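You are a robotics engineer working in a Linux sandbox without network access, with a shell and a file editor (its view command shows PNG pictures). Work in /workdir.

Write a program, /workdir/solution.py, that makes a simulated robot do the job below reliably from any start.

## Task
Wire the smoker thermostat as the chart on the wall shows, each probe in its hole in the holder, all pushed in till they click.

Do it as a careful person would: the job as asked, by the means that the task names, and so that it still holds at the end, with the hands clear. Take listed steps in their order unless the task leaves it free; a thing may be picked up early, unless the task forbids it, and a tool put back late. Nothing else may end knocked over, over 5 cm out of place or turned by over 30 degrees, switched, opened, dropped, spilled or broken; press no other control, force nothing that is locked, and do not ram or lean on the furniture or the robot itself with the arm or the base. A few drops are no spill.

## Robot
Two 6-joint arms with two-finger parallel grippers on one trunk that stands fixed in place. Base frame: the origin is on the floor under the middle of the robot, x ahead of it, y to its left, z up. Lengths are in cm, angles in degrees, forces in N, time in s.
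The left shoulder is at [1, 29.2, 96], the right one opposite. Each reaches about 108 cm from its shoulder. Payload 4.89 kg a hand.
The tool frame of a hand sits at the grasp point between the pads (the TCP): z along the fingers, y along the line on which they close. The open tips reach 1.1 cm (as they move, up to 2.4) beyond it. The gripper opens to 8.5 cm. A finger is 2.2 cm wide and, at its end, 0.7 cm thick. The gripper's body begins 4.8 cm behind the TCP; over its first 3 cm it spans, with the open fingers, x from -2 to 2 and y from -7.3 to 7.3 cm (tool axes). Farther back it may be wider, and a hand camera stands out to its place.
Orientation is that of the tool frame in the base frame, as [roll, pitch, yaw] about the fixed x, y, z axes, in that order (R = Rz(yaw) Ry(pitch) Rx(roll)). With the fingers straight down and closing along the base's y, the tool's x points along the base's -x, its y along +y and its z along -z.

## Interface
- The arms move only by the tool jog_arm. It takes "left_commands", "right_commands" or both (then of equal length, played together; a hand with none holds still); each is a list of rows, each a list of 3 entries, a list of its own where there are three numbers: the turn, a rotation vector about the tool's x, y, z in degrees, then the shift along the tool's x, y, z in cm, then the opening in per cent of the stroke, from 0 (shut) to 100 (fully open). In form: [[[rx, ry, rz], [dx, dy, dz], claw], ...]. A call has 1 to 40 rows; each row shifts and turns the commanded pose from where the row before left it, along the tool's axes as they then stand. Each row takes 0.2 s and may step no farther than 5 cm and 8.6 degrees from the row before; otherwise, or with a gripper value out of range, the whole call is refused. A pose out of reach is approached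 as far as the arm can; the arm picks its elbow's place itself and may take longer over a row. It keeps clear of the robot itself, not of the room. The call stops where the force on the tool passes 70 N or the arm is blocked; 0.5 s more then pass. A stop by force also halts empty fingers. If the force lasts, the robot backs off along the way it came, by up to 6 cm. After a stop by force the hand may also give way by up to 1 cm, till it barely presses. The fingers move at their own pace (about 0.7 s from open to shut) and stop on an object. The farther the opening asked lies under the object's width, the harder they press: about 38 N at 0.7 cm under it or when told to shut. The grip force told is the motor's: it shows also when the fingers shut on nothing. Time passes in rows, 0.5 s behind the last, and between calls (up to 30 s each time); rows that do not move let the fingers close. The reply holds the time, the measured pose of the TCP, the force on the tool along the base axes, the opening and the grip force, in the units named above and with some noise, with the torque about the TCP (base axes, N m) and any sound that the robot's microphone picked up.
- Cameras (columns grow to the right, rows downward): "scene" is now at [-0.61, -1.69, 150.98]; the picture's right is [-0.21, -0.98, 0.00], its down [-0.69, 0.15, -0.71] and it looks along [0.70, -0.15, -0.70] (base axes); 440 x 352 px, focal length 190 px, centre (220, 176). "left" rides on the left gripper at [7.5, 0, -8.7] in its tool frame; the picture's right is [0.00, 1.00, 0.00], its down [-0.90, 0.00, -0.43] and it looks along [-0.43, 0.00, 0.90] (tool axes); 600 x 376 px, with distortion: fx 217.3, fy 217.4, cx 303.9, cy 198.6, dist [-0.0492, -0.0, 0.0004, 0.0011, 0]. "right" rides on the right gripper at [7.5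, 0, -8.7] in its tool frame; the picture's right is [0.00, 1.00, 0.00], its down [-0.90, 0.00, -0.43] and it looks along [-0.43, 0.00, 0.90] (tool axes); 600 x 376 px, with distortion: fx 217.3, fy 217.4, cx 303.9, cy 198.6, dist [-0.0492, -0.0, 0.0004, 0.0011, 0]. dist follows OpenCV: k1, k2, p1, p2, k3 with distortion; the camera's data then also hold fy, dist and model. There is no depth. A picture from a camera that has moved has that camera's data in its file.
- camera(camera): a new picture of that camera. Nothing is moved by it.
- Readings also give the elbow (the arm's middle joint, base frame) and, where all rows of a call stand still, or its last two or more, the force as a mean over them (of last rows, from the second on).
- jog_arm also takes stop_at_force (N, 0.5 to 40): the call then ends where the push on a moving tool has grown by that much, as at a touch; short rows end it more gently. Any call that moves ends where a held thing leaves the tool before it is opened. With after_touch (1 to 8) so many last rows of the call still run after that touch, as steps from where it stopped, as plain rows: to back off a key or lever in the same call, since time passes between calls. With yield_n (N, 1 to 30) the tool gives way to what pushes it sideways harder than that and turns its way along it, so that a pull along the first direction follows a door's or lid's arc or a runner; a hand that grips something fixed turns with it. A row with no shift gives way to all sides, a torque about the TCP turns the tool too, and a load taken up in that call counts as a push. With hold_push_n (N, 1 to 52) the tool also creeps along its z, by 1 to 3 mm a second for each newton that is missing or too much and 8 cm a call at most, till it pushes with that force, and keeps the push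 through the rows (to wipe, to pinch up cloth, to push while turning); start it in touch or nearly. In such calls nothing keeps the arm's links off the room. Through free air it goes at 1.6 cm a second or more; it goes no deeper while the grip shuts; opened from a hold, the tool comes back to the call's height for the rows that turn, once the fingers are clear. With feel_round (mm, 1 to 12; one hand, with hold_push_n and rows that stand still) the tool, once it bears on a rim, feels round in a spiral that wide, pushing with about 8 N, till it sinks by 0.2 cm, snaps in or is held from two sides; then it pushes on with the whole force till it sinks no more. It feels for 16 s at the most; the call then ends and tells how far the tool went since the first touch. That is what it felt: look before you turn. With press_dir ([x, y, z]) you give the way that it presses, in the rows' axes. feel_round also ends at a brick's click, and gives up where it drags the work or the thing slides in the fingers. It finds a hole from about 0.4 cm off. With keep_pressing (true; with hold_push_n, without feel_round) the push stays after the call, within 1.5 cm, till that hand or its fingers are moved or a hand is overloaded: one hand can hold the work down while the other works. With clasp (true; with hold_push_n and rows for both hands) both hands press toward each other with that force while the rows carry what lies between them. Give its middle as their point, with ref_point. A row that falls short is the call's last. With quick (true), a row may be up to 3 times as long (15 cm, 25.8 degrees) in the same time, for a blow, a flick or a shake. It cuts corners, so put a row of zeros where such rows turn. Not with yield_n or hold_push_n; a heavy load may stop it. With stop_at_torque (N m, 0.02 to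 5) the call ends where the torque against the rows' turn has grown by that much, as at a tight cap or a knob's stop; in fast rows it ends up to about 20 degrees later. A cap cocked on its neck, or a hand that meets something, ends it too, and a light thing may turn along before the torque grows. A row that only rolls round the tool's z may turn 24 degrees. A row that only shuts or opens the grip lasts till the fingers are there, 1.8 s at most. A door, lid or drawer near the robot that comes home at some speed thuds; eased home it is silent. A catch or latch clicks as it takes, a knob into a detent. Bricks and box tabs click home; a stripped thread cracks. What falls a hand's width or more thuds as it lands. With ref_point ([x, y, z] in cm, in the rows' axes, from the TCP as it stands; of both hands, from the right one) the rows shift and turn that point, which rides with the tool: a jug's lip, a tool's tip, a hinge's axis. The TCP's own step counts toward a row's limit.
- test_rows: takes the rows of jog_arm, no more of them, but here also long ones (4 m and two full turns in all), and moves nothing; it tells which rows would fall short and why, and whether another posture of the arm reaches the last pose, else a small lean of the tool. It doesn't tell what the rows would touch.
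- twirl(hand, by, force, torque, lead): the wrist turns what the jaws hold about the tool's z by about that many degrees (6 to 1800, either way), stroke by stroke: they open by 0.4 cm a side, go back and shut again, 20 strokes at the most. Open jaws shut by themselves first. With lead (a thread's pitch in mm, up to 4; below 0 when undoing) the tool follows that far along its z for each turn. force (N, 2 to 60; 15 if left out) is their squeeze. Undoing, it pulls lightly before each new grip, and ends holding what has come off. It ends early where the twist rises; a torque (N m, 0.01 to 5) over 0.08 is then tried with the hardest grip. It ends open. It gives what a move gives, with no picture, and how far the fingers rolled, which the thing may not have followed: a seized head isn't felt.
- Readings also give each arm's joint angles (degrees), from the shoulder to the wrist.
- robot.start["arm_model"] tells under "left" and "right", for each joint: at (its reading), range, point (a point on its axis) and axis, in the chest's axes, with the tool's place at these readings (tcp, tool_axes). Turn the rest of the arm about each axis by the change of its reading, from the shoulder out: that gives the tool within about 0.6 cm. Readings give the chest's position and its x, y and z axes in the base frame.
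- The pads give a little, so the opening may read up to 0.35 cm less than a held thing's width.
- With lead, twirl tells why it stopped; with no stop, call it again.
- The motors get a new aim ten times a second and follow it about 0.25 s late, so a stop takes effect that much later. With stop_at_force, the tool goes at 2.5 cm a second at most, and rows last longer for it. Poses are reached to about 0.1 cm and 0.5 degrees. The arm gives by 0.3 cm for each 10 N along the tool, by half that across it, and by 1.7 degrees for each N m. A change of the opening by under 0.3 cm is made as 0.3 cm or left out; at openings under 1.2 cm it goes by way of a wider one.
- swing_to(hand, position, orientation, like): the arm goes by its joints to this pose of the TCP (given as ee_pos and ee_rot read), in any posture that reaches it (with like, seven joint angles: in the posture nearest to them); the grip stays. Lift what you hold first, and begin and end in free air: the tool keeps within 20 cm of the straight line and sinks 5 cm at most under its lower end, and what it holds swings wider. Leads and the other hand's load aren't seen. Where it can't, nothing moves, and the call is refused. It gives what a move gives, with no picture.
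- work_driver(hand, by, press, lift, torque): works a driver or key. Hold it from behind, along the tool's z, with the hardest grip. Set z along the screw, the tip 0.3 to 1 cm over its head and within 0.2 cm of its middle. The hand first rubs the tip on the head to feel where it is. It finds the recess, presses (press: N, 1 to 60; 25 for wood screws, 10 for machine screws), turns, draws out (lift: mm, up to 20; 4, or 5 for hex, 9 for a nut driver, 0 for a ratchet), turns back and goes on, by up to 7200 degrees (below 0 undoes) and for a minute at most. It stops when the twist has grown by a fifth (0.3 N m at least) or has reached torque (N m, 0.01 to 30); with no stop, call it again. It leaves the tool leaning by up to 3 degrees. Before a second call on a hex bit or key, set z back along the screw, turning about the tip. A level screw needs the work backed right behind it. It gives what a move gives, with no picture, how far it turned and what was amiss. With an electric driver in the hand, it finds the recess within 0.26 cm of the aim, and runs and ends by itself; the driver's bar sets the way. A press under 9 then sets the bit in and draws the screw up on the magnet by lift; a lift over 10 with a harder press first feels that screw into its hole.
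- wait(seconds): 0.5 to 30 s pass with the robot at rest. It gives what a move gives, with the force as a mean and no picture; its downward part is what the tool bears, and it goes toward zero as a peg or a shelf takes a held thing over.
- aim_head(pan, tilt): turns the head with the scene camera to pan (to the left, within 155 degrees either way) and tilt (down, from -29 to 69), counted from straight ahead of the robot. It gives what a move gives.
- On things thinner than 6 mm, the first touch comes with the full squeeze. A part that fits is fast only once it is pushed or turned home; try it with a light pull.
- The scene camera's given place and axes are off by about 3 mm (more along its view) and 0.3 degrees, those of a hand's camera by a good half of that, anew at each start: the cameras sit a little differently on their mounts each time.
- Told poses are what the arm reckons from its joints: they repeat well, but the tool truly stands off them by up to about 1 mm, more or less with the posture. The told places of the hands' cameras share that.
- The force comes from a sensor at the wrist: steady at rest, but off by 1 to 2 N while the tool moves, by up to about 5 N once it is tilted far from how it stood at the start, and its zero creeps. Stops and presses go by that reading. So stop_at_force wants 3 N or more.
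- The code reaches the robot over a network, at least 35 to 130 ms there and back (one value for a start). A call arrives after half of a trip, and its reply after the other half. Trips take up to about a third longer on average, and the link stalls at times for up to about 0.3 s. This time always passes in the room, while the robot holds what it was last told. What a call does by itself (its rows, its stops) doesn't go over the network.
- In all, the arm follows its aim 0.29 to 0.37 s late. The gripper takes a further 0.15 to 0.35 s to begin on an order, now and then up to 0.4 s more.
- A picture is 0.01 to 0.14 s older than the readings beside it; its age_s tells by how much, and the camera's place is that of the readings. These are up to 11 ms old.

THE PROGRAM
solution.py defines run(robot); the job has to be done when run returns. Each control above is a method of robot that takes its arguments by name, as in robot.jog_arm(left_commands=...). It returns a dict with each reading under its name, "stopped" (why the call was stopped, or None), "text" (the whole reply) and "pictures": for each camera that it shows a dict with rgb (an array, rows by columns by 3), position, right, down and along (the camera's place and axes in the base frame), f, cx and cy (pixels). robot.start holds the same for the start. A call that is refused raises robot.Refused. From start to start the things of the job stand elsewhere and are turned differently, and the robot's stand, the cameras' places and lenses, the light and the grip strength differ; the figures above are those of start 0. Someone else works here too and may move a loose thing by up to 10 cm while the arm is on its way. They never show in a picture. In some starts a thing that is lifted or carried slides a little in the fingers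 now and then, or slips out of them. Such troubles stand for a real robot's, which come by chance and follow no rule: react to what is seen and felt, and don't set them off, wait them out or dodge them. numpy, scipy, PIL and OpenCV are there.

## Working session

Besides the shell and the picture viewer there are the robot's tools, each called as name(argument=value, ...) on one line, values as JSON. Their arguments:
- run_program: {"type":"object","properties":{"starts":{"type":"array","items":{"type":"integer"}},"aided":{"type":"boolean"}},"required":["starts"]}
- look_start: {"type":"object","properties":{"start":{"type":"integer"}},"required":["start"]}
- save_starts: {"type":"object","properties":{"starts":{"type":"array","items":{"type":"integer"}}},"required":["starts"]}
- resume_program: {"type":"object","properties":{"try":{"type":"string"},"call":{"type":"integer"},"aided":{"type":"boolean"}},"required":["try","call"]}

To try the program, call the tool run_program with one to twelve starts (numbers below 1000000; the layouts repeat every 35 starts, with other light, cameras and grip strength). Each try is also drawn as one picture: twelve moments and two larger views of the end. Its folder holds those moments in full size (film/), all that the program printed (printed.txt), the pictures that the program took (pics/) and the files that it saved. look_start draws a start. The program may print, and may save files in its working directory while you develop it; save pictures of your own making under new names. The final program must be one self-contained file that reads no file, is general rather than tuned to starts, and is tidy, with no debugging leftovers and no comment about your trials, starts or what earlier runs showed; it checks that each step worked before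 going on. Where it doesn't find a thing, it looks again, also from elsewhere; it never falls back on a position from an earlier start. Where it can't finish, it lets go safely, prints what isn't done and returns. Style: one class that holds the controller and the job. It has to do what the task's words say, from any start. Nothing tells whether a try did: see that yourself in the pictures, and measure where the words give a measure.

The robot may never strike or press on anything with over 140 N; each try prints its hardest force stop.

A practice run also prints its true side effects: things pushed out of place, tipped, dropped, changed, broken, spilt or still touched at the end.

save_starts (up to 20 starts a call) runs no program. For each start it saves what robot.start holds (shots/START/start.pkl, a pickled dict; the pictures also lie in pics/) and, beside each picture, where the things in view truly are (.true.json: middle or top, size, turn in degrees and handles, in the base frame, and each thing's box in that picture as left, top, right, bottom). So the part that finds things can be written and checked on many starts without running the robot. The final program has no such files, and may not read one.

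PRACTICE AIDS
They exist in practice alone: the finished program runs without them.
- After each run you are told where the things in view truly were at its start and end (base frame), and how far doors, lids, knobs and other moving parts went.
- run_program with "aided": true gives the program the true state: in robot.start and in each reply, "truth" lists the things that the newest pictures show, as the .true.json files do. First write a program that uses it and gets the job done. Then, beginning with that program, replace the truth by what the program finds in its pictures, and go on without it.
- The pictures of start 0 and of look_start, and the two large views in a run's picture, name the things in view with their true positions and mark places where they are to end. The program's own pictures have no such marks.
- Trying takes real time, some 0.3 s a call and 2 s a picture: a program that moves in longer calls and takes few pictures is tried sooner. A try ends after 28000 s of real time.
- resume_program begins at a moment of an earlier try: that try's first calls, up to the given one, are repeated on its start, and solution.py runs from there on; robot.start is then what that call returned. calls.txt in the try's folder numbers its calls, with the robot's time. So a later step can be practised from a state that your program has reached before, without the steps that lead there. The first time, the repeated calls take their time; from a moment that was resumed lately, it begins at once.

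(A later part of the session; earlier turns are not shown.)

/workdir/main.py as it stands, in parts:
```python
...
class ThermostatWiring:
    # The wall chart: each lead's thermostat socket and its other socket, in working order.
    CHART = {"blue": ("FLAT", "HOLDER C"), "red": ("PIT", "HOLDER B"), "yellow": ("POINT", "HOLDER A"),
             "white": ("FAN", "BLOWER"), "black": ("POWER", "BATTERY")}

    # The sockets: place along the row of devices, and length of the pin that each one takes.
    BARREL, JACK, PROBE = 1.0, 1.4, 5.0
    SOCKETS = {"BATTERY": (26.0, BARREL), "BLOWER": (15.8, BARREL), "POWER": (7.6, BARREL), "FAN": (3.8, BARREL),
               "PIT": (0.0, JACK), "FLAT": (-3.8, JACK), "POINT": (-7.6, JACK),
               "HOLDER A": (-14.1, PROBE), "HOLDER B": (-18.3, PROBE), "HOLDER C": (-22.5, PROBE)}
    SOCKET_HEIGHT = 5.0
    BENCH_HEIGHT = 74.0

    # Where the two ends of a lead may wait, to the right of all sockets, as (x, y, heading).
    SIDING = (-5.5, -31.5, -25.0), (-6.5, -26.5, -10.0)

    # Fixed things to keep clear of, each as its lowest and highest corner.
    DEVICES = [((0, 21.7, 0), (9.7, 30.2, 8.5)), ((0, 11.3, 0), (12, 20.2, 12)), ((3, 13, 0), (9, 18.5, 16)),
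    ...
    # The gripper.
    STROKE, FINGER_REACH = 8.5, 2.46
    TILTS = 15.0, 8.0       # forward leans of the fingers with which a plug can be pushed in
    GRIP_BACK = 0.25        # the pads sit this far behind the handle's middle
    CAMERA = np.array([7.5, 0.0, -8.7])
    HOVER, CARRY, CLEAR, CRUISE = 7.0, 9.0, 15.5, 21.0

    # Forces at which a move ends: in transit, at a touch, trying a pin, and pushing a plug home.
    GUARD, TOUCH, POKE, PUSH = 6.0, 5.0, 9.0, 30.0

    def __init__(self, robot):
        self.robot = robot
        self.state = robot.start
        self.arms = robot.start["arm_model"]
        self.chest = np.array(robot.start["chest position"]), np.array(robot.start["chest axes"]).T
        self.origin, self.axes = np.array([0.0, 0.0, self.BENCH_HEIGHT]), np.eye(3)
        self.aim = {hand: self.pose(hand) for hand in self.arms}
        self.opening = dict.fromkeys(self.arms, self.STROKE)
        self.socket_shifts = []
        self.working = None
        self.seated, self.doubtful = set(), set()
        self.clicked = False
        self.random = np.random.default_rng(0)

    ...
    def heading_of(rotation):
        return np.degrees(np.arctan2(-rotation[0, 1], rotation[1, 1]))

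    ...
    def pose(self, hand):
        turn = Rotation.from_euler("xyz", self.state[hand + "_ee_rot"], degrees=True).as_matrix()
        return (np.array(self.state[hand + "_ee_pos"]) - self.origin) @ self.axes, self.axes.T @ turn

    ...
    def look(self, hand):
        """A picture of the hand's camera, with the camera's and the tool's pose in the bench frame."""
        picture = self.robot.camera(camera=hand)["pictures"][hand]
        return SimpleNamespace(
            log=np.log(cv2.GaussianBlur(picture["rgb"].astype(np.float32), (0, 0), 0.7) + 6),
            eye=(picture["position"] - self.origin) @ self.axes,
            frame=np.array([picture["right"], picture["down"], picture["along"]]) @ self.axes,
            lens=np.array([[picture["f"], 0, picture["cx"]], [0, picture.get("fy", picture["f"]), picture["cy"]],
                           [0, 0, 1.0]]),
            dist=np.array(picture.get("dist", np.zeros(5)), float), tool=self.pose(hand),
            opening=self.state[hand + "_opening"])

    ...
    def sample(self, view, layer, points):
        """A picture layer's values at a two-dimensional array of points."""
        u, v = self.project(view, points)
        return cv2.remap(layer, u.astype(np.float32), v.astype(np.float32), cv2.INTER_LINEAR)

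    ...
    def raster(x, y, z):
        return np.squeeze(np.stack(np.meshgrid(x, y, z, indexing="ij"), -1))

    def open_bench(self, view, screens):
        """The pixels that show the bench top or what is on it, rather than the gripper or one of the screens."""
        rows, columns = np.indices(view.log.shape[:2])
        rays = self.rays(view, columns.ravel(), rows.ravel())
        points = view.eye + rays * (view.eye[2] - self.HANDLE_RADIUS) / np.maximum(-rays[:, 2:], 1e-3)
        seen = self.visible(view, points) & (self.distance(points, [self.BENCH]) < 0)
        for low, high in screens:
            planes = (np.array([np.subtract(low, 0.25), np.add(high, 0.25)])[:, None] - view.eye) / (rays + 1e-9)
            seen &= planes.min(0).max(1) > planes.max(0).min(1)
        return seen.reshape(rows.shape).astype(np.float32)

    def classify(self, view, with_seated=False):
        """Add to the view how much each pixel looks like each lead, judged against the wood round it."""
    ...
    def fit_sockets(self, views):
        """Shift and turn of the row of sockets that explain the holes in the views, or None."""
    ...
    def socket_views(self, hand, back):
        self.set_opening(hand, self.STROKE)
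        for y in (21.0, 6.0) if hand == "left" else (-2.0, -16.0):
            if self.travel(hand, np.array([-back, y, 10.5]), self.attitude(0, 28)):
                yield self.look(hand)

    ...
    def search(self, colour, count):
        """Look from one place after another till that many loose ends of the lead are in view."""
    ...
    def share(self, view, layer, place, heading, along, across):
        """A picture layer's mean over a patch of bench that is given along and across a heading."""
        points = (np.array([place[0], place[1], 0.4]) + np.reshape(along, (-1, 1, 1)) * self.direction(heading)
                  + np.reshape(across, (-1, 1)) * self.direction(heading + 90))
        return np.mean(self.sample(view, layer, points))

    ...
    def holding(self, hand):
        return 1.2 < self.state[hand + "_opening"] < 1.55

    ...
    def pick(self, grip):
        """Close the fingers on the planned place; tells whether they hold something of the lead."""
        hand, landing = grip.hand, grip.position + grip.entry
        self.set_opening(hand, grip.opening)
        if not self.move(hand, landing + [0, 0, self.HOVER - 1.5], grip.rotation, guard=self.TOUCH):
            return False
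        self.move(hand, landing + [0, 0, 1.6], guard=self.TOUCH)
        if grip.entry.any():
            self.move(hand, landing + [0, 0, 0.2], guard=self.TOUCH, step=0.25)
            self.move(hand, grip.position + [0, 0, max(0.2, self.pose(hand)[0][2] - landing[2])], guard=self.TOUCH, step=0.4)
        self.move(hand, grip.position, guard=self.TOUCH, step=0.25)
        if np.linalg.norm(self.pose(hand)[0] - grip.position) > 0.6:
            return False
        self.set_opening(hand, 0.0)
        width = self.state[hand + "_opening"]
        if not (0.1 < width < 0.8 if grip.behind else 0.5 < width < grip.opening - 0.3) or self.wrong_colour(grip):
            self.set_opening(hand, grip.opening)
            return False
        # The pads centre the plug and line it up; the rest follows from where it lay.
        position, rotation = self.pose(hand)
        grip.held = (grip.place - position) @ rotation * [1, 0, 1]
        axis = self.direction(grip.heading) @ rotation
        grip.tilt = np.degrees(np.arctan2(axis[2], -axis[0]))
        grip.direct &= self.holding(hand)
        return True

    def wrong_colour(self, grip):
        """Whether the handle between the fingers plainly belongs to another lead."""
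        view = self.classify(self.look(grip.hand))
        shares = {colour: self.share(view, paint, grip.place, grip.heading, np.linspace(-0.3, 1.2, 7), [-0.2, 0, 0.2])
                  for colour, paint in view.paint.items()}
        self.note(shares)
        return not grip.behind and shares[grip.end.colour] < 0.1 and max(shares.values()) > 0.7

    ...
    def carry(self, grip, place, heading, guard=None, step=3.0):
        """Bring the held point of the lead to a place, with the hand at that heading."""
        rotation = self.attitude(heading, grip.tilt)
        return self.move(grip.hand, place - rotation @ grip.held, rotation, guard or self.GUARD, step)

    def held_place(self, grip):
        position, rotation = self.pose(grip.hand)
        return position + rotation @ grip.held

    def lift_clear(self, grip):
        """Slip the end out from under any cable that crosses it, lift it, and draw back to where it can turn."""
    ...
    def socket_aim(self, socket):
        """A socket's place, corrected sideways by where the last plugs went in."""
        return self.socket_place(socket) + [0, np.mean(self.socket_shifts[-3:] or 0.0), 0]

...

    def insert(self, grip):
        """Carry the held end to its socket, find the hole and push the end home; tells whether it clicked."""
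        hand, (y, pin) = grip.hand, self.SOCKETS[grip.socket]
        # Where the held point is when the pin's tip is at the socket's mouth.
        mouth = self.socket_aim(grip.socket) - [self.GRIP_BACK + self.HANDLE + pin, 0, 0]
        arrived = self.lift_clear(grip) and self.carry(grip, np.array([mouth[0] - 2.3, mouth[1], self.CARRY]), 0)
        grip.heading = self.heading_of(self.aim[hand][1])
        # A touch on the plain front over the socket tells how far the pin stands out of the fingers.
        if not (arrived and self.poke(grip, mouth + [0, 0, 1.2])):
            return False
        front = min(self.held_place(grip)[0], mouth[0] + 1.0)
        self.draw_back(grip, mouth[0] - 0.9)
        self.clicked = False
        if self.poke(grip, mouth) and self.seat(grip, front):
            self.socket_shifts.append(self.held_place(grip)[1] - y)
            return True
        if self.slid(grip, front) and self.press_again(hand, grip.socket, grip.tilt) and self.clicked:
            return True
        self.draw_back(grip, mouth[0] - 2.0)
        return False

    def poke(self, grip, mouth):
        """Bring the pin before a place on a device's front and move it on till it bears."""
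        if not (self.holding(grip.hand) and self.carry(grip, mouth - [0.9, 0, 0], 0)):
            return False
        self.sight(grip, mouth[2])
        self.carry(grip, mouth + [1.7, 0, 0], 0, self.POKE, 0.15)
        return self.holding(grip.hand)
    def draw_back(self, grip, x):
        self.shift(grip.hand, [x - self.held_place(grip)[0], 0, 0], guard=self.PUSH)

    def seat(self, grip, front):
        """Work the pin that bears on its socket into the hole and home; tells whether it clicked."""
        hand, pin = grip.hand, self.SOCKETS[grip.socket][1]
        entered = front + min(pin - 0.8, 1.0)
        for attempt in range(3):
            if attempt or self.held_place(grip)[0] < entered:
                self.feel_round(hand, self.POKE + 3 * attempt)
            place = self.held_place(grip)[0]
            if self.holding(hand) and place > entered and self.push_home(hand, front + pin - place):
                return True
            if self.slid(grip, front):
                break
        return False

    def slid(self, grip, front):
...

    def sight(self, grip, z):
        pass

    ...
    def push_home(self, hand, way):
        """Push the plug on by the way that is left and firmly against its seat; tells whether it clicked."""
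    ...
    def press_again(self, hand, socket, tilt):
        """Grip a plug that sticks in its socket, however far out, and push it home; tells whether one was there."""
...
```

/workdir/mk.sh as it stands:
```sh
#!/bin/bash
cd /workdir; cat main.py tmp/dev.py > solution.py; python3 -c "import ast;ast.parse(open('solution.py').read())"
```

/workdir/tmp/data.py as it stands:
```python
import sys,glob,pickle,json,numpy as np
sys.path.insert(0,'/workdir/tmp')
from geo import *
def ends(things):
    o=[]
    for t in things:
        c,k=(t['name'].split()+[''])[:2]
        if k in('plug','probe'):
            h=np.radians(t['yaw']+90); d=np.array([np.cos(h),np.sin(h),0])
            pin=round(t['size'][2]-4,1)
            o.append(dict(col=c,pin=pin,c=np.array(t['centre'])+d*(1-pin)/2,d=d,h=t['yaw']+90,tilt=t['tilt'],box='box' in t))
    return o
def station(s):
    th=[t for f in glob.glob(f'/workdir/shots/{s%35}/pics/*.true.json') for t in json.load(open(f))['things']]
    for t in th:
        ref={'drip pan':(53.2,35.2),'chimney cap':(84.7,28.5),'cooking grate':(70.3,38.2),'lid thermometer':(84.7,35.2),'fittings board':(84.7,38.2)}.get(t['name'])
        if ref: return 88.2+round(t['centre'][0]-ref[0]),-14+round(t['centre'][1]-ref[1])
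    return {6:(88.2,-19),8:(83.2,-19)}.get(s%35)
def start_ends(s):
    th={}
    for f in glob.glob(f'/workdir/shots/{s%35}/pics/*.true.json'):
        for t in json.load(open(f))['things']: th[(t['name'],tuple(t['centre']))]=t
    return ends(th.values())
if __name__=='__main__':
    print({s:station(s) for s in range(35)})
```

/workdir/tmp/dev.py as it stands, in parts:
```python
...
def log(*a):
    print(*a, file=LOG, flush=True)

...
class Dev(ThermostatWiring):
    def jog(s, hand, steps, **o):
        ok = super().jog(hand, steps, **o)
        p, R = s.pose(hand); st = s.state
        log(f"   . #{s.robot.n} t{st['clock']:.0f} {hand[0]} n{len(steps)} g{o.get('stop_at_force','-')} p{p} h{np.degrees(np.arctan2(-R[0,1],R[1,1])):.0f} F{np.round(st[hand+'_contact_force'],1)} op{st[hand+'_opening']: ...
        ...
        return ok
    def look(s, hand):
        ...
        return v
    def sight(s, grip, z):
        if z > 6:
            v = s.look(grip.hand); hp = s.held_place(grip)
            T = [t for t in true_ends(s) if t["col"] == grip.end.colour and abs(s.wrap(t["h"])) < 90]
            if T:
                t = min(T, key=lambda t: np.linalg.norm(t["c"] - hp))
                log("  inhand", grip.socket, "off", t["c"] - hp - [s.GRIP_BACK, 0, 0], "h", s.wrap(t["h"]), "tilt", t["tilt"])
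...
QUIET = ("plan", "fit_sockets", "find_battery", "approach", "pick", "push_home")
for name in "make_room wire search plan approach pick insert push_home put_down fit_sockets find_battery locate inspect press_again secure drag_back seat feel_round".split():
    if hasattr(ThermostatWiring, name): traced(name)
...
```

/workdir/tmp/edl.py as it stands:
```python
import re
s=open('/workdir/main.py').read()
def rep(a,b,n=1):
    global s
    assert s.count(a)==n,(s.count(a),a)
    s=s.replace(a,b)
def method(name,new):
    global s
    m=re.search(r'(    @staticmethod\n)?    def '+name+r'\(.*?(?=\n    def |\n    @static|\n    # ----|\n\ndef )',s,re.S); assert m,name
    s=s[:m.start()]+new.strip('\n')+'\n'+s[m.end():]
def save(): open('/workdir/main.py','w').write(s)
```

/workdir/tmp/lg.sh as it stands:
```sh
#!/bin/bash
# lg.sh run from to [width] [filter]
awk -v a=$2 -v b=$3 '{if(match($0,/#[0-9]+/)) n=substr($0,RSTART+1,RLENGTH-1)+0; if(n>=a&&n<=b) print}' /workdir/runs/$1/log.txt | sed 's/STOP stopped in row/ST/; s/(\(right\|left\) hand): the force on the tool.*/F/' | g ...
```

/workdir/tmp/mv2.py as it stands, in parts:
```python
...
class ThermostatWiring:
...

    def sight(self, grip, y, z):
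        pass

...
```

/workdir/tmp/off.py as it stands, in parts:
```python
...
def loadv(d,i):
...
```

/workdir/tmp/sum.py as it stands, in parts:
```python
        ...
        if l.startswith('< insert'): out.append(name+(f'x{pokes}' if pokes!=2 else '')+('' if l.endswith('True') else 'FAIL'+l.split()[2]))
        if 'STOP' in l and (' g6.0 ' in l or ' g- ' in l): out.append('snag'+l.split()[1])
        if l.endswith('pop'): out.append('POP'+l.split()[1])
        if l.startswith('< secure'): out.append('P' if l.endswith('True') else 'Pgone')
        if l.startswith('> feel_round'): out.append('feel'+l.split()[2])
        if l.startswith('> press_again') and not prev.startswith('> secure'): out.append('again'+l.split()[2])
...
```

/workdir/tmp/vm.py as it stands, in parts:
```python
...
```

```bash
cd /workdir && for d in runs/021* runs/015*; do echo $d $(grep "^< fit_sockets" $d/log.txt | cut -d' ' -f4- | tr '\n' ' ') $(tail -1 $d/log.txt | sed 's/np.float64//g; s/\(\.[0-9][0-9]\)[0-9]*/\1/g; s/[(),]//g'); done; python3 - <<'E'
import sys; sys.path.insert(0,'/workdir/tmp')
from off import *
import cv2
c,v=loadv('021_start18',3); print(v.lens, v.dist, v.rgb.shape)
c2,v2=loadv('021_start18',17)
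cv2.imwrite('tmp/a.png',cv2.resize(np.vstack([v.rgb,v2.rgb])[...,::-1],None,fx=1.7,fy=1.7,interpolation=cv2.INTER_CUBIC))
E
```

```text
runs/021_start1 [-1.25 -0.07 0.03 0.21] [ 0.43 -0.22 -0.36 -0.3 ] origin [ 87.92 -14.19 74. ] [0.17 0.27 0.30 0.22 0.21 0.26 0.21 0.21 0.19 0.23]
runs/021_start10 [-0.18 -0.06 -0.02 0.16] [ 0.08 0.14 -0.1 0.05] origin [ 77.99 -14.06 74. ] [0.09 0.02 0.11 0.03 0.04 0.12 0.04 0.01 -0.00 -0.00]
runs/021_start13 [-0.83 0.03 -0.09 -0.16] [-0.22 0.31 -0. 0.11] origin [ 87.9 -13.85 74. ] [-0.11 -0.07 -0.03 -0.13 -0.12 -0.05 -0.12 -0.13 -0.11 -0.10]
runs/021_start14 [-1.16 -0.03 0.06 0.03] [ 0.57 0.11 -0.6 -0.03] origin [ 87.88 -14.16 74. ] [0.17 0.24 0.27 0.17 0.18 0.25 0.21 0.21 0.19 0.19]
runs/021_start18 [-0.27 -0.06 -0.19 0.13] [-0.18 0.09 -0.17 -0.07] origin [ 82.9 -14.2 74. ] [0.16 0.17 0.15 0.17 0.11]
runs/021_start19 [-0.53 0.26 -0.17 0.12] [-0.4 -0.23 -0.05 -0.17] origin [ 82.92 -19.06 74. ] [0.12 0.23 0.23 0.15 0.16 0.27 0.15 0.13 0.15 0.08]
runs/021_start20 [-0.66 -0.09 -0.12 0.15] [ 0.26 -0.41 -0.2 -0.54] origin [ 83.01 -13.99 74. ] [-0.00 0.07 0.06 0.01 0.03 0.08 0.10 -0.00 -0.01 0.00]
runs/021_start22 [-0.65 -0.06 0.07 0.31] [-0.12 -0.15 0.08 -0.06] origin [ 88.15 -13.92 74. ] [-0.04 0.03 0.02 -0.02 -0.05 0.04 -0.03 -0.00 -0.02 -0.04]
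runs/021_start3 [-0.54 0.01 -0. 0.17] [ 0.18 -0.02 0.14 -0.18] origin [ 87.83 -14.07 74. ] [0.08 0.12 0.13 0.06 0.07 0.15 0.07 0.05 0.04 0.07]
runs/021_start30 [-0.28 -0.03 -0.4 0.3 ] [-0.22 -0.29 -0.09 -0.53] origin [ 88.09 -14.02 74. ] [-0.01 0.06 0.06 0.02 -0.00 0.07 0.02 0.02 0.01 0.03]
runs/021_start31 [-0.66 -0.11 -0.1 0.17] [-0.18 -0.11 0.08 -0.13] origin [ 83.13 -13.97 74. ] [0.07 0.05 0.11 0.03 0.02 0.13 0.02 0.02 -0.00 -0.02]
runs/021_start6 [-0.14 0.17 -0.34 0.07] [ 0.1 -0.06 -0.16 0.04] origin [ 87.78 -19.06 74. ] [0.08 0.20 0.17 0.10 0.10 0.18 0.10 0.12 0.05 0.11]
runs/015_start0 [-0.52 0.08 -0.29 0.26] [ 0.14 0.28 -0.33 -0.17] origin [ 88.22 -13.88 74. ] [-0.20 -0.12 -0.13 -0.23 -0.21 -0.12 -0.21 -0.19 -0.12 -0.21]
runs/015_start15 [-0.7 0. -0.09 0.22] [ 0.05 0.1 0.25 -0.17] origin [ 88. -14.05 74. ] [0.04 0.11 0.11 0.05 0.04 0.11 0.05 0.08 0.05 0.07]
runs/015_start16 [-1.25 -0.1 0.01 0.18] [ 0.68 0.06 -0.2 -0.24] origin [ 87.75 -14.2 74. ] [0.20 0.28 0.30 0.22 0.23 0.31 0.23 0.24 0.23 0.19]
runs/015_start18 [-0.22 -0.06 -0.21 0.18] [-0.14 0.09 -0.15 -0.09] origin [ 82.9 -14.21 74. ] [0.16 0.25 0.19 0.25 0.20 0.18 0.17 0.18 0.25]
runs/015_start2 [-0.88 -0.12 -0.02 0.35] [ 0.1 -0.34 0.01 -0.32] origin [ 87.73 -13.96 74. ] [0.05 -0.01 0.04 -0.01 -0.02 0.05 -0.02 -0.02 -0.00 0.07]
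runs/015_start21 [-0.35 -0.02 -0.43 0.28] [ 0.02 -0.14 -0.26 -0.2 ] origin [ 88.09 -14.15 74. ] [0.07 0.17 0.20 0.11 0.11 0.17 0.10 0.11 0.10 0.20]
runs/015_start24 [-0.93 -0.2 -0.23 0.02] [-0.13 0.28 -0.06 0.23] origin [ 82.81 -13.93 74. ] [-0.04 0.01 0.02 -0.05 -0.05 0.02 -0.04 -0.05 -0.00 -0.02]
runs/015_start26 [-0.85 0.01 0.08 0.26] [-0.07 0.06 0.04 -0.15] origin [ 88.13 -14.1 74. ] [0.11 0.22 0.17 0.14 0.13 0.17 0.12 0.11 0.10 0.12]
runs/015_start27 [-0.01 -0. -0.12 0.29] [-0.22 0. 0.22 -0.21] origin [ 87.85 -13.98 74. ] [0.02 0.09 0.08 0.00 0.02 0.09 0.02 0.00 -0.07 0.03]
runs/015_start29 [-0.47 0.15 -0.26 0.14] [ 0.11 0.33 -0.24 0.11] origin [ 88.03 -13.94 74. ] [0.07 0.17 0.17 0.10 0.11 0.18 0.12 0.13 0.11 -0.06]
runs/015_start4 [-1.04 0.04 0.02 -0.06] [-0.04 0.3 0. 0. ] origin [ 88.18 -14.11 74. ] [0.10 0.16 0.20 0.09 0.09 0.17 0.10 0.11 0.09 0.11]
runs/015_start8 [-0.52 0.13 -0.07 0.18] [-0.05 0.11 -0.12 0.01] origin [ 82.91 -18.88 74. ] [-0.12 -0.05 -0.05 -0.12 -0.10 -0.02 -0.14 -0.14 -0.10 -0.12]
[[217.3   0.  303.9]
 [  0.  217.4 198.6]
 [  0.    0.    1. ]] [-0.05 -0.    0.    0.    0.  ] (376, 600, 3)
```

View /workdir/tmp/a.png

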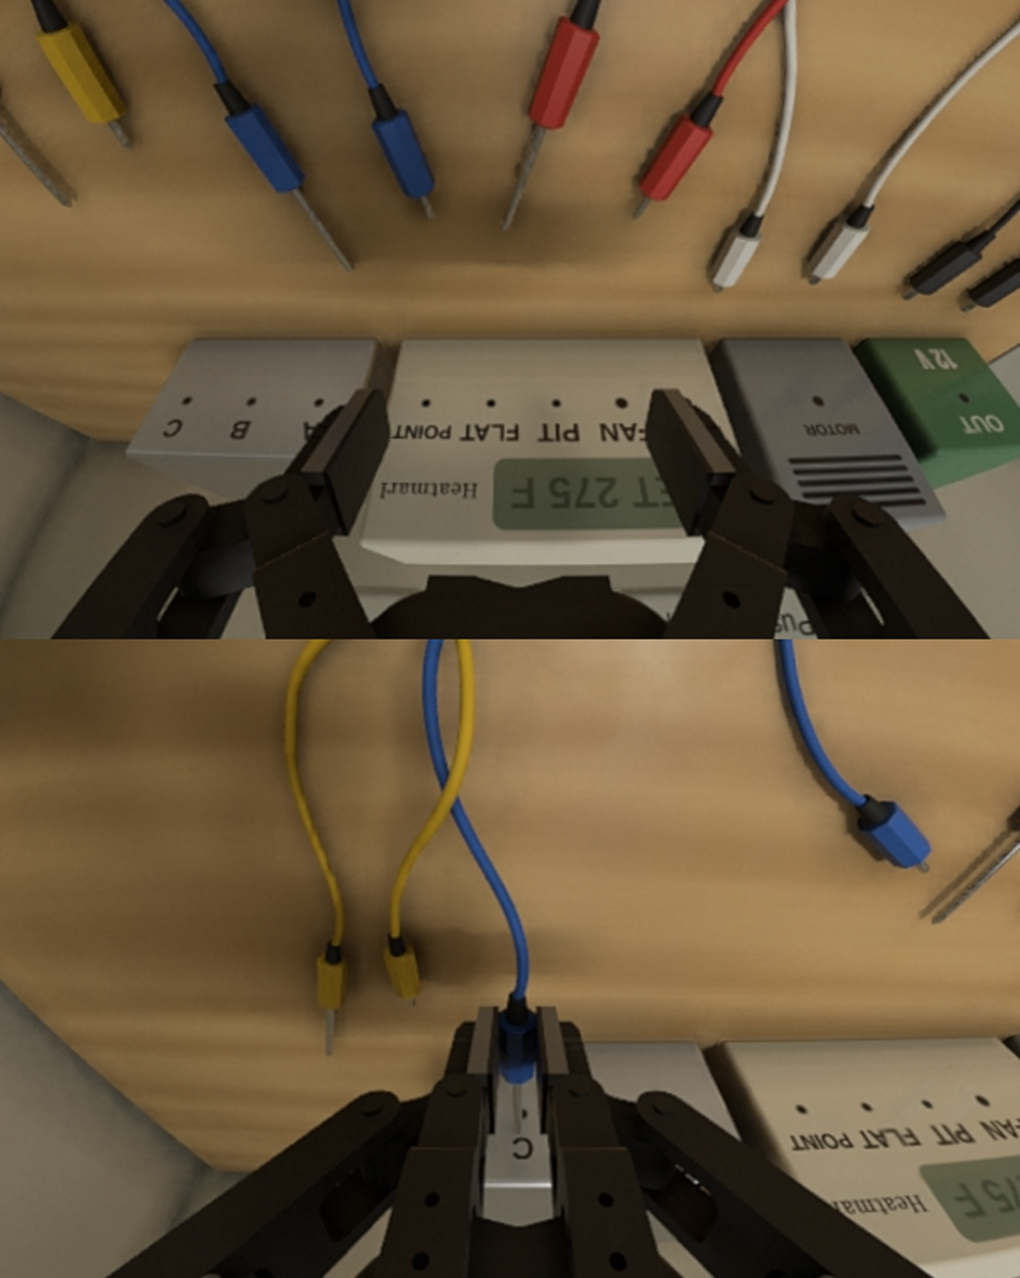

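```bash
cd /workdir && sed -i 's/"HOLDER A": (-14.1, PROBE), "HOLDER B": (-18.3, PROBE), "HOLDER C": (-22.5, PROBE)/"HOLDER A": (-14.0, PROBE), "HOLDER B": (-18.2, PROBE), "HOLDER C": (-22.4, PROBE)/' main.py && cat > tmp/cal.py <<'E'
import sys,glob,re; sys.path.insert(0,'/workdir/tmp')
from off import *
import cv2
def sym(c,v,x=1.1,z=(-3,1.3)):
    p,R=v.tool
    y=np.arange(-8,8.001,0.02)
    pts=c.raster(x,y,np.arange(*z,0.1))@R.T+p
    L=np.minimum(c.sample(v,v.log[...,1],pts),4.0)
    g=np.gradient(L,axis=0)
    sc=[-(g*np.roll(g[::-1],k,0)).sum() for k in range(-50,51)]
    return (np.argmax(sc)-50)*0.01, max(sc)/(g*g).sum()
out=[]
for d in sorted(glob.glob('/workdir/runs/021*')+glob.glob('/workdir/runs/015*')):
    d=d.split('/')[-1]
    L=open(f'/workdir/runs/{d}/log.txt').read()
    last=L.strip().split('\n')[-1]; oy=float(re.search(r'\[\s*[\d.]+\s+(-?[\d.]+)',last)[1]); Y0=min((-14,-19,-24),key=lambda y:abs(y-oy))
    row=[d]
    for ids in ((1,2),(3,4)):
        cv=[loadv(d,i) for i in ids]; c=cv[0][0]
        f=c.fit_sockets([v for _,v in cv])
        o=c.origin+c.axes@[f[0],f[1],0]
        s=[sym(c,v) for _,v in cv]
        row+=[round(o[1]-Y0,2),[(round(a,2),round(b,2)) for a,b in s]]
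        out.append((o[1]-Y0,np.mean([a for a,_ in s]),ids[0]))
    print(*row)
out=np.array(out)
for h in (1,3):
    o=out[out[:,2]==h]; print(o[:,0].mean(),o[:,0].std(),(o[:,0]-o[:,1]).mean(),(o[:,0]-o[:,1]).std(),np.polyfit(o[:,1],o[:,0],1))
E
python3 tmp/cal.py | sed 's/np.float[0-9]*//g'
```

```text
015_start0 -0.01 [((0.0), (0.81)), ((-0.02), (0.61))] 0.2 [((0.27), (0.6)), ((0.27), (0.61))]
015_start15 -0.09 [((-0.08), (0.77)), ((-0.08), (0.55))] -0.04 [((-0.01), (0.53)), ((-0.02), (0.57))]
015_start16 -0.22 [((-0.2), (0.75)), ((-0.16), (0.58))] -0.22 [((-0.25), (0.59)), ((-0.21), (0.57))]
015_start18 -0.25 [((-0.21), (0.7)), ((-0.23), (0.53))] -0.21 [((-0.15), (0.58)), ((-0.16), (0.65))]
015_start2 0.21 [((0.03), (0.83)), ((0.07), (0.6))] -0.19 [((-0.22), (0.56)), ((-0.2), (0.55))]
015_start21 -0.07 [((-0.16), (0.78)), ((-0.11), (0.57))] -0.27 [((-0.2), (0.59)), ((-0.2), (0.6))]
015_start24 -0.07 [((-0.12), (0.69)), ((-0.13), (0.45))] 0.13 [((0.02), (0.46)), ((0.04), (0.58))]
015_start26 -0.12 [((-0.08), (0.8)), ((-0.09), (0.48))] -0.13 [((-0.14), (0.6)), ((-0.14), (0.63))]
015_start27 0.03 [((0.12), (0.65)), ((0.14), (0.51))] -0.04 [((-0.05), (0.56)), ((-0.05), (0.67))]
015_start29 -0.1 [((-0.01), (0.79)), ((0.02), (0.6))] 0.19 [((0.1), (0.6)), ((0.09), (0.62))]
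015_start4 -0.26 [((-0.19), (0.73)), ((-0.18), (0.54))] -0.02 [((0.02), (0.6)), ((0.01), (0.66))]
015_start8 0.07 [((0.03), (0.82)), ((0.05), (0.56))] 0.13 [((0.16), (0.51)), ((0.15), (0.55))]
021_start1 -0.07 [((-0.15), (0.83)), ((-0.11), (0.54))] -0.34 [((-0.3), (0.56)), ((-0.31), (0.6))]
021_start10 -0.13 [((-0.01), (0.78)), ((-0.06), (0.54))] -0.04 [((0.01), (0.5)), ((0.03), (0.61))]
021_start13 -0.01 [((-0.02), (0.76)), ((0.02), (0.49))] 0.23 [((0.21), (0.51)), ((0.24), (0.6))]
021_start14 -0.21 [((-0.21), (0.79)), ((-0.22), (0.55))] -0.15 [((-0.11), (0.55)), ((-0.12), (0.65))]
021_start18 -0.25 [((-0.21), (0.7)), ((-0.22), (0.52))] -0.2 [((-0.13), (0.57)), ((-0.15), (0.67))]
021_start19 0.06 [((0.13), (0.8)), ((0.12), (0.51))] -0.2 [((-0.21), (0.49)), ((-0.22), (0.54))]
021_start20 0.22 [((0.21), (0.77)), ((0.2), (0.57))] -0.26 [((-0.22), (0.56)), ((-0.21), (0.6))]
021_start22 0.16 [((0.15), (0.71)), ((0.09), (0.51))] -0.05 [((-0.04), (0.61)), ((-0.07), (0.64))]
021_start3 -0.06 [((-0.03), (0.79)), ((0.0), (0.58))] -0.15 [((-0.13), (0.62)), ((-0.1), (0.64))]
021_start30 0.13 [((0.08), (0.83)), ((0.09), (0.63))] -0.22 [((-0.15), (0.61)), ((-0.16), (0.57))]
021_start31 0.08 [((0.05), (0.81)), ((0.05), (0.51))] -0.09 [((-0.13), (0.63)), ((-0.1), (0.64))]
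021_start6 -0.02 [((0.01), (0.84)), ((0.0), (0.61))] -0.13 [((-0.1), (0.63)), ((-0.12), (0.66))]
-0.04074832576525078 0.13858233221627803 -0.006789992431917448 0.06106659859449832 [ 1.03 -0.01]
-0.08728350152831259 0.15801757301241895 -0.015200168194979248 0.04515038642188485 [ 1.05 -0.01]
```

```bash
cd /workdir && tmp/lg.sh 021_start18 318 345 170 'found\|plan\|search\|shares'; grep -n "look v" runs/021_start18/log.txt | awk '{print $3,$4}' | tr '\n' ' ' | cut -c1-1400
```

```text
   . #318 t861 r n2 g- p[ -6.13 -17.85   7.31] h-2 F[-7.5  6.2  0.3] op1.40  
< feel_round #318 None
< seat #318 False
   . #319 t863 r n2 g30.0 p[ -9.09 -18.03   7.51] h-2 F[0.2 0.5 0.8] op1.40  
< insert #319 False
> put_down #319 view grip[right red->HOLDER B at [ -6.34 -18.34   0.68] h-0 skew-10 t15 en0.0 covFalse flip0 behind0.0 op3.0 direct1 cost1.2] (-12.5, -18.3, 0.0) 1.0
   . #320 t865 r n2 g6.0 p[ -9.11 -18.03  11.01] h-2 F[0.2 0.2 0.2] op1.40  
   . #321 t869 r n3 g6.0 p[-11.1  -10.84  10.95] h0 F[ 0.3 -0.3  0.7] op1.40  
   . #322 t872 r n3 g5.0 p[-11.1  -10.85   4.35] h0 F[0.  0.3 1.1] op1.40  
   . #323 t874 r n6 g5.0 p[-11.05 -10.87   2.93] h-0 F[-0.3  0.4  4.2] op1.40  
   . #324 t876 r n1 g- p[-11.16 -10.86   2.73] h-0 F[0.6 0.3 1.6] op3.04  
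< put_down #324 None
   . #325 t882 r n5 g6.0 p[-11.13 -10.87  15.43] h-0 F[-0.1  0.5  0.6] op3.04  
   . #326 t883 r n2 g- p[-12.05  -9.2   20.9 ] h0 F[ 0.2  0.7 -0.1] op3.04  
  look v053 #327 right [-12.05  -9.2   20.9 ]
   . #328 t886 r n4 g- p[-1.98 -9.43 19.97] h0 F[-0.1  0.6  0.4] op3.04  
  look v054 #329 right [-1.98 -9.43 19.97]
   . #330 t889 r n6 g- p[-11.01  -9.09  15.45] h-37 F[0.5 0.6 0.2] op3.04  
   . #331 t892 r n2 g5.0 p[-11.05  -9.09   9.68] h-37 F[0.6 0.7 0.7] op3.04  
  look v055 #332 right [-11.05  -9.09   9.68]
< approach #332 grip[right red->HOLDER B at [-10.47  -9.34   0.68] h-37 skew0 t15 en4.5 covFalse flip0 behind0.0 op3.0 direct1 cost4.7]
   . #333 t895 r n2 g5.0 p[-14.46  -6.3    8.22] h-37 F[0.4 0.5 0. ] op3.04  
   . #334 t897 r n2 g5.0 p[-14.5   -6.27   4.28] h-37 F[0.6 0.4 0.6] op3.04  
   . #335 t899 r n6 g5.0 p[-14.48  -6.28   2.93] h-37 F[0.4 0.6 0.1] op3.04  
   . #336 t902 r n12 g5.0 p[-10.91  -8.99   2.94] h-37 F[0.5 0.8 0.3] op3.04  
   . #337 t903 r n1 g5.0 p[-10.93  -8.96   2.73] h-37 F[0.6 0.9 0.7] op3.04  
   . #338 t906 r n1 g- p[-10.91  -8.95   2.72] h-37 F[0.6 1.  0.7] op1.40  
  look v056 #339 right [-10.91  -8.95   2.72]
< pick #339 True
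> insert #339 grip[right red->HOLDER B at [-10.47  -9.34   0.68] h-37 skew0 t15 en4.5 covFalse flip0 behind0.0 op3.0 direct1 cost4.7]
   . #340 t907 r n1 g6.0 p[-10.92  -8.94   2.92] h-37 F[0.4 0.3 0.1] op1.40  
   . #341 t911 r n3 g6.0 p[-16.9   -4.23   3.05] h-38 F[4.2 1.5 1.3] op1.40 ST 3 F
< insert #341 False
> put_down #341 view grip[right red->HOLDER B at [-10.47  -9.34   0.68] h-38 skew-0 t15 en0.0 covFalse flip0 behind0.0 op3.0 direct1 cost4.7] (-12.5, -18.3, 0.0) 1.0
   . #342 t915 r n3 g6.0 p[-16.9   -4.26  10.91] h-37 F[ 3.9  1.3 -1.6] op1.40  
   . #343 t919 r n10 g6.0 p[-20.63 -10.08  11.05] h-3 F[1.3 1.1 0.3] op1.40 ST 10 F
   . #344 t920 r n1 g6.0 p[-19.1   -8.77  11.01] h-3 F[0.4 0.3 0.8] op1.40  
   . #345 t924 r n3 g5.0 p[-19.15  -8.82   4.3 ] h-3 F[0.1 0.7 0.5] op1.40  
v000 #2 v001 #5 v002 #9 v003 #14 v004 #18 v005 #21 v006 #23 v007 #27 v008 #32 v009 #40 v010 #42 v011 #46 v012 #51 v013 #59 v014 #61 v015 #64 v016 #69 v017 #73 v018 #94 v019 #96 v020 #100 v021 #105 v022 #109 v023 #120 v024 #122 v025 #126 v026 #131 v027 #135 v028 #167 v029 #169 v030 #171 v031 #174 v032 #179 v033 #183 v034 #202 v035 #204 v036 #208 v037 #213 v038 #217 v039 #227 v040 #229 v041 #233 v042 #238 v043 #247 v044 #249 v045 #252 v046 #257 v047 #261 v048 #296 v049 #298 v050 #301 v051 #306 v052 #311 v053 #327 v054 #329 v055 #332 v056 #339 v057 #350 v058 #352 v059 #356 v060 #361 v061 #372 v062 #374 v063 #378 v064 #385 v065 #395 v066 #397 v067 #400 v068 #405 v069 #414 v070 #416 v071 #419 v072 #426 v073 #439 v074 #441 v075 #444 v076 #449 v077 #457 v078 #459 v079 #463 v080 #470 v081 #483 v082 #485 v083 #488 v084 #493 v085 #500 v086 #502 v087 #505 v088 #512 v089 #518 v090 #530 v091 #532 v092 #536 v093 #541 v094 #545 v095 #561 v096 #563 v097 #566 v098 #573 v099 #579 v100 #595 v101 #597 v102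 #601 v103 #606 v104 #610 v105 #626 v106 #628 v107 #631 v108 #636 v109 #640 v110 #656 v111 #658 v112 #661 v113 #666 v114 #670 v115 #681 v116 #683 v117 #687 v118 #692 v119 #696 v120 #707 v121 #709 v122 #713 v123 #718 v124 #722 v125 #733 v126 #735 v127 #739 v128 #744 v129 #748 
```

```bash
cd /workdir && python3 tmp/vm.py 3 0.85 0 021_start18:28,39,48,53,57,65,73,81,100
```

```text
(no output)
```

View /workdir/tmp/a.png

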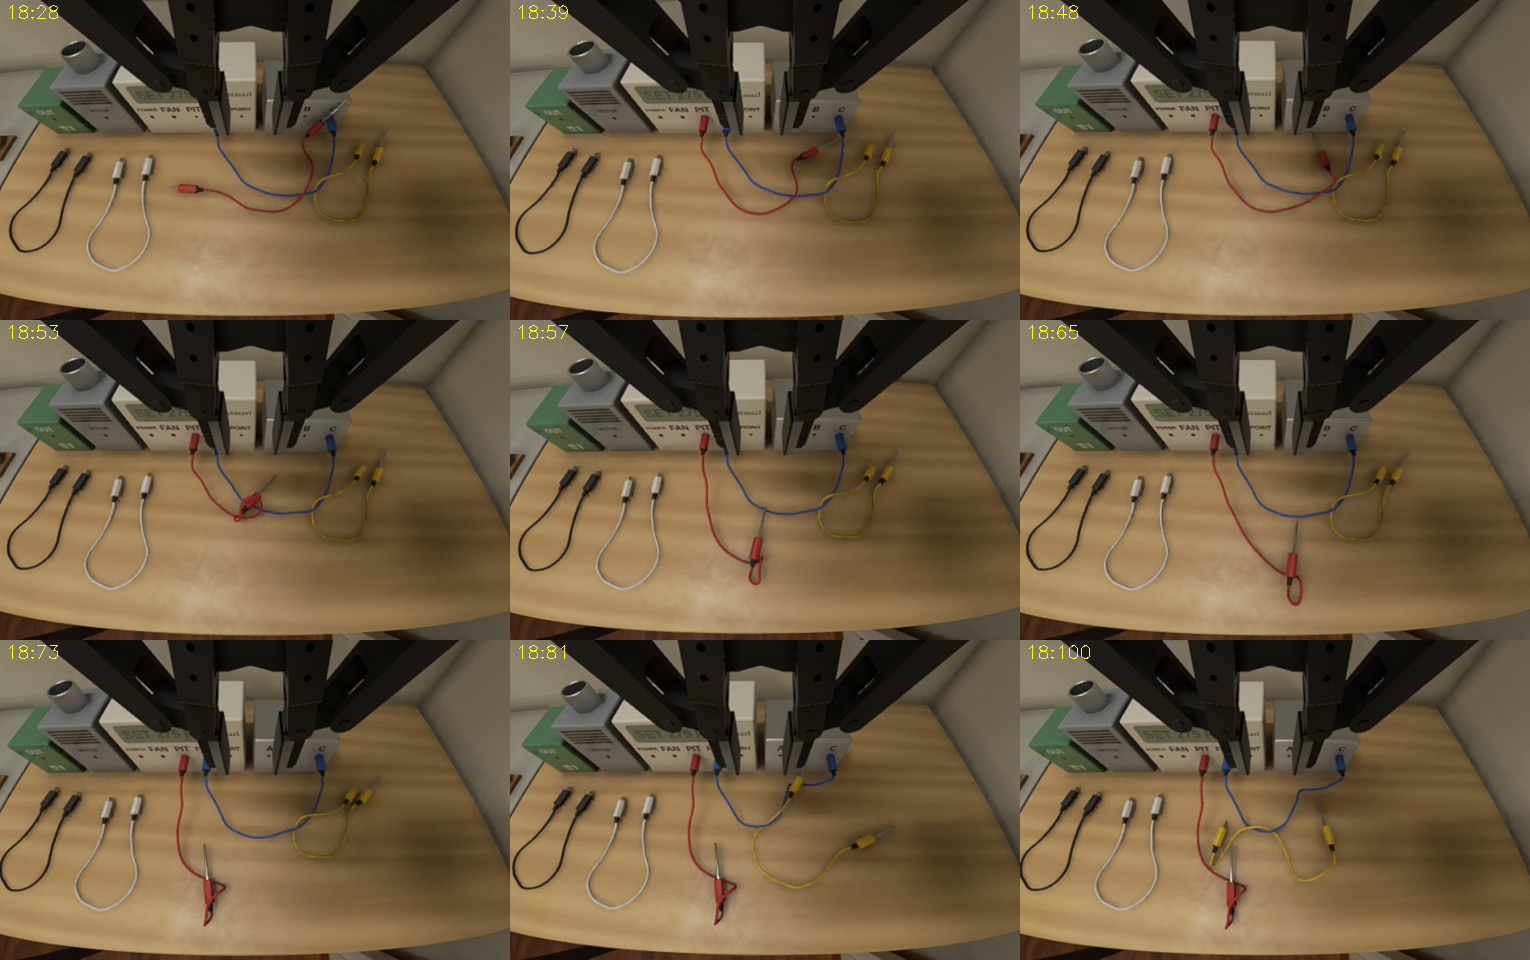

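```bash
cd /workdir && cat > tmp/col.py <<'E'
import sys,glob,re,collections; sys.path.insert(0,'/workdir/tmp')
from off import *
D=collections.defaultdict(list)
for d in sorted(glob.glob('/workdir/runs/021*')):
    for l in open(d+'/log.txt'):
        if l.startswith('< approach') and 'grip[' in l:
            m=re.search(r'grip\[\w+ (\w+)->.* at \[(.*?)\] h(-?\d+) .*flip(\d+) behind([\d.]+)',l); col=m[1]; pl=np.array(m[2].split(),float); h=float(m[3]); beh=float(m[5])
        if l.startswith('  look v'): i=int(l.split()[1][1:])
        if l.startswith('  shares') and not beh and (col in('white','black') or len(D[col,0])<15):
            c,v=loadv(d.split('/')[-1],i); c.classify(v)
            for k,al in enumerate([(-0.3,1.2),(0.5,1.8),(1.0,2.0)]):
                s={cc:c.share(v,p,pl,h,np.linspace(*al,7),[-0.2,0,0.2]) for cc,p in v.paint.items()}
                own=s.pop(col); D[col,k].append((own,max(s.values())))
for k,v in sorted(D.items()): v=np.array(v); print(k,len(v),np.sort(v[:,0])[:4],np.median(v[:,0]).round(2),np.sort(v[:,1]-v[:,0])[-4:])
E
python3 tmp/col.py
```

```text
('black', 0) 25 [0.91 0.98 0.98 0.99] 1.0 [-0.98 -0.96 -0.93 -0.91]
('black', 1) 25 [0.81 0.97 0.98 0.99] 1.0 [-0.99 -0.98 -0.97 -0.81]
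('black', 2) 25 [0.72 0.94 0.95 0.96] 1.0 [-0.96 -0.95 -0.94 -0.72]
('blue', 0) 15 [0.42 0.62 0.68 0.72] 0.87 [-0.29 -0.29 -0.17  0.31]
('blue', 1) 15 [0.48 0.49 0.54 0.74] 0.87 [-0.29  0.14  0.24  0.27]
('blue', 2) 15 [0.51 0.51 0.64 0.65] 0.92 [-0.03  0.    0.18  0.24]
('red', 0) 15 [0.59 0.84 0.84 0.84] 0.88 [-0.84 -0.84 -0.82 -0.58]
('red', 1) 15 [0.67 0.68 0.83 0.86] 0.89 [-0.86 -0.83 -0.68 -0.67]
('red', 2) 15 [0.57 0.82 0.85 0.87] 0.99 [-0.87 -0.85 -0.82 -0.57]
('white', 0) 26 [0.06 0.08 0.09 0.1 ] 0.38 [0.57 0.57 0.62 0.7 ]
('white', 1) 26 [0.   0.   0.01 0.01] 0.07 [0.81 0.85 0.89 0.92]
('white', 2) 26 [0. 0. 0. 0.] 0.0 [1. 1. 1. 1.]
('yellow', 0) 15 [0.45 0.7  0.82 0.88] 0.96 [-0.88 -0.82 -0.7  -0.36]
('yellow', 1) 15 [0.61 0.79 0.8  0.83] 0.96 [-0.83 -0.8  -0.79 -0.56]
('yellow', 2) 15 [0.82 0.85 0.93 0.94] 0.97 [-0.94 -0.93 -0.85 -0.81]
```

```bash
cd /workdir/tmp && cat > e23.py <<'E'
from edl import *
method('wrong_colour','''
    def wrong_colour(self, grip):
        """Whether what is between the fingers plainly belongs to another lead."""
        view = self.classify(self.look(grip.hand))
        foreign = self.foreign(view, grip.end.colour)
        return self.share(view, foreign, grip.place, grip.heading, np.linspace(-0.3, 1.8, 8), [-0.2, 0, 0.2]) > 0.7
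''')
method('note','')
rep('''        self.socket_shifts = []
''','''        self.camera_shift = dict.fromkeys(self.arms, 0.0)
        self.socket_shifts = []
''')
rep('''            eye=(picture["position"] - self.origin) @ self.axes,
''','''            eye=(picture["position"] - self.origin) @ self.axes + self.camera_shift[hand] * self.pose(hand)[1][:, 1],
''')
rep('''    def open_bench(self, view''','''    def centre_camera(self, hand, view):
        """Correct the camera's sideways place on the hand, so that the two fingers mirror each other."""
        position, rotation = view.tool
        fingers = self.raster(1.1, np.linspace(-8, 8, 801), np.arange(-3, 1.3, 0.1)) @ rotation.T + position
        light = self.sample(view, view.log[..., 1], fingers)
        edges = np.gradient(np.minimum(light, np.percentile(light, 10) + 1.2), axis=0)
        steps = np.arange(-60, 61)
        shift = -0.01 * steps[np.argmin([np.sum(edges * np.roll(edges[::-1], step, 0)) for step in steps])]
        self.camera_shift[hand] += shift
        view.eye = view.eye + shift * rotation[:, 1]
        return view

    def open_bench(self, view''')
rep("                yield self.look(hand)","                yield self.centre_camera(hand, self.look(hand))")
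rep('''GUARD, TOUCH, POKE, PUSH = 6.0, 5.0, 9.0, 30.0
''','''GUARD, TOUCH, POKE, PUSH = 6.0, 5.0, 9.0, 30.0

    # Where to try the pin (y, z) round a socket's place; a plug shifts in the fingers mostly up or down.
    SEARCH = [(0, 0), (0, 0.27), (0, -0.27), (0.25, 0), (-0.25, 0), (0, 0.54), (0, -0.54), (0, 0.81), (0, -0.81)]
''')
method('insert','''
    def insert(self, grip):
        """Carry the held end to its socket, find the hole and push the end home; tells whether it clicked."""
        hand, (y, pin) = grip.hand, self.SOCKETS[grip.socket]
        # Where the held point is when the pin's tip is at the socket's mouth.
        mouth = self.socket_aim(grip.socket) - [self.GRIP_BACK + self.HANDLE + pin, 0, 0]
        arrived = self.lift_clear(grip) and self.carry(grip, np.array([mouth[0] - 2.3, mouth[1], self.CARRY]), 0)
        grip.heading = self.heading_of(self.aim[hand][1])
        # A first touch on the plain front over the socket tells how far the pin stands out of the fingers.
        front = mouth[0] + 1.0
        for offset in [(0, 1.2), *self.SEARCH]:
            if not (arrived and self.holding(hand) and self.carry(grip, mouth + [-0.9, *offset], 0)):
                return False
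            self.sight(grip, *offset)
            self.clicked = False
            self.carry(grip, mouth + [1.7, *offset], 0, self.POKE, 0.15)
            reached = self.held_place(grip)[0]
            if reached > front + 0.15:
                if self.seat(grip, front):
                    self.socket_shifts.append(self.held_place(grip)[1] - y)
                    return True
                self.draw_back(grip, mouth[0] - 2.0)
                return False
            front = min(front, reached)
            self.draw_back(grip, mouth[0] - 0.9)
        return False
''')
method('poke','')
method('slid','')
method('seat','''
    def seat(self, grip, front):
        """Work a pin that has entered its hole home; tells whether it clicked."""
        hand, pin = grip.hand, self.SOCKETS[grip.socket][1]
        for attempt in range(2):
            if attempt or self.held_place(grip)[0] < front + min(pin - 0.8, 0.5):
                self.ease_in(hand)
            if self.holding(hand) and self.push_home(hand, front + pin - self.held_place(grip)[0]):
                return True
            # The fingers may have slid off the handle, or along it.
            if not self.holding(hand) or self.held_place(grip)[0] > front + pin - 0.1:
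                return self.press_again(hand, grip.socket, grip.tilt) and self.clicked
        return False
''')
method('feel_round','''
    def ease_in(self, hand):
        """Free a pin that binds in its hole: the wrist circles and gives way under a light push."""
        inward = self.pose(hand)[1][0].tolist()
        self.jog(hand, [(np.zeros(3), np.zeros(3))] * 2, hold_push_n=self.POKE, feel_round=3, press_dir=inward)
        self.aim[hand] = self.pose(hand)
''')
rep("def sight(self, grip, z):","def sight(self, grip, y, z):")
import edl,re
edl.s=re.sub(r'\n\n\n+    def ','\n\n    def ',edl.s)
save()
E
python3 e23.py; cd ..; sed -i 's/    def sight(s, grip, z):/    def sight(s, grip, y, z):/; s/        if z > 6:/        if z == 1.2:/; s/seat feel_round/seat ease_in/' tmp/dev.py; sed -i "s/> feel_round/> ease_in/; s/if 'STOP' in l and (/if 'STOP' in l and 'sank' not in l and (/" tmp/sum.py; ./mk.sh; cat > tmp/cal2.py <<'E'
import sys,glob,re; sys.path.insert(0,'/workdir/tmp')
from off import *
out=[]
for d in sorted(glob.glob('/workdir/runs/021*')+glob.glob('/workdir/runs/01[35]*')):
    d=d.split('/')[-1]
    L=open(f'/workdir/runs/{d}/log.txt').read()
    last=L.strip().split('\n')[-1]; oy=float(re.search(r'\[\s*[\d.]+\s+(-?[\d.]+)',last)[1]); Y0=min((-14,-19,-24),key=lambda y:abs(y-oy))
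    row=[]
    for ids in ((1,2),(3,4)):
        cv=[loadv(d,i) for i in ids]; c=cv[0][0]
        f=c.fit_sockets([c.centre_camera('left',v) for _,v in cv])
        row+=[(c.origin+c.axes@[f[0],f[1],0])[1]-Y0]
    out.append(row)
out=np.array(out); print(out.T, out.mean(0), out.std(0), out.mean(1), out.mean(1).std())
E
python3 tmp/cal2.py
```

```text
Traceback (most recent call last):
  File "/workdir/tmp/cal2.py", line 12, in <module>
    row+=[(c.origin+c.axes@[f[0],f[1],0])[1]-Y0]
                            ~^^^
TypeError: 'NoneType' object is not subscriptable
```

```bash
cd /workdir; sed -i 's/        row+=\[(c.origin/        if f is None: print(d,ids,c.camera_shift); row+=[np.nan]; continue\n        row+=[(c.origin/; s/out.mean(0), out.std(0), out.mean(1), out.mean(1).std()/np.nanmean(out,0), np.nanstd(out,0), np.nanmean(out,1), np.nanmean(out,1).std()/' tmp/cal2.py; python3 tmp/cal2.py
```

```text
013_start21 (1, 2) {'left': np.float64(0.23), 'right': 0.0}Traceback (most recent call last):
  File "/workdir/tmp/cal2.py", line 10, in <module>
    cv=[loadv(d,i) for i in ids]; c=cv[0][0]
        ~~~~~^^^^^
  File "/workdir/tmp/off.py", line 24, in loadv
    r=pickle.load(open(f'/workdir/runs/{d}/v{i:03d}.pkl','rb')); c=ctl(); c.origin,c.axes,c.seated=r['origin'],r['axes'],r['seated']; c.state={**c.state,**r['state']}; c.robot.pic=r['pic']
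                  ~~~~^^^^^^^^^^^^^^^^^^^^^^^^^^^^^^^^^^^^^^^^
FileNotFoundError: [Errno 2] No such file or directory: '/workdir/runs/013_start21/v004.pkl'
```

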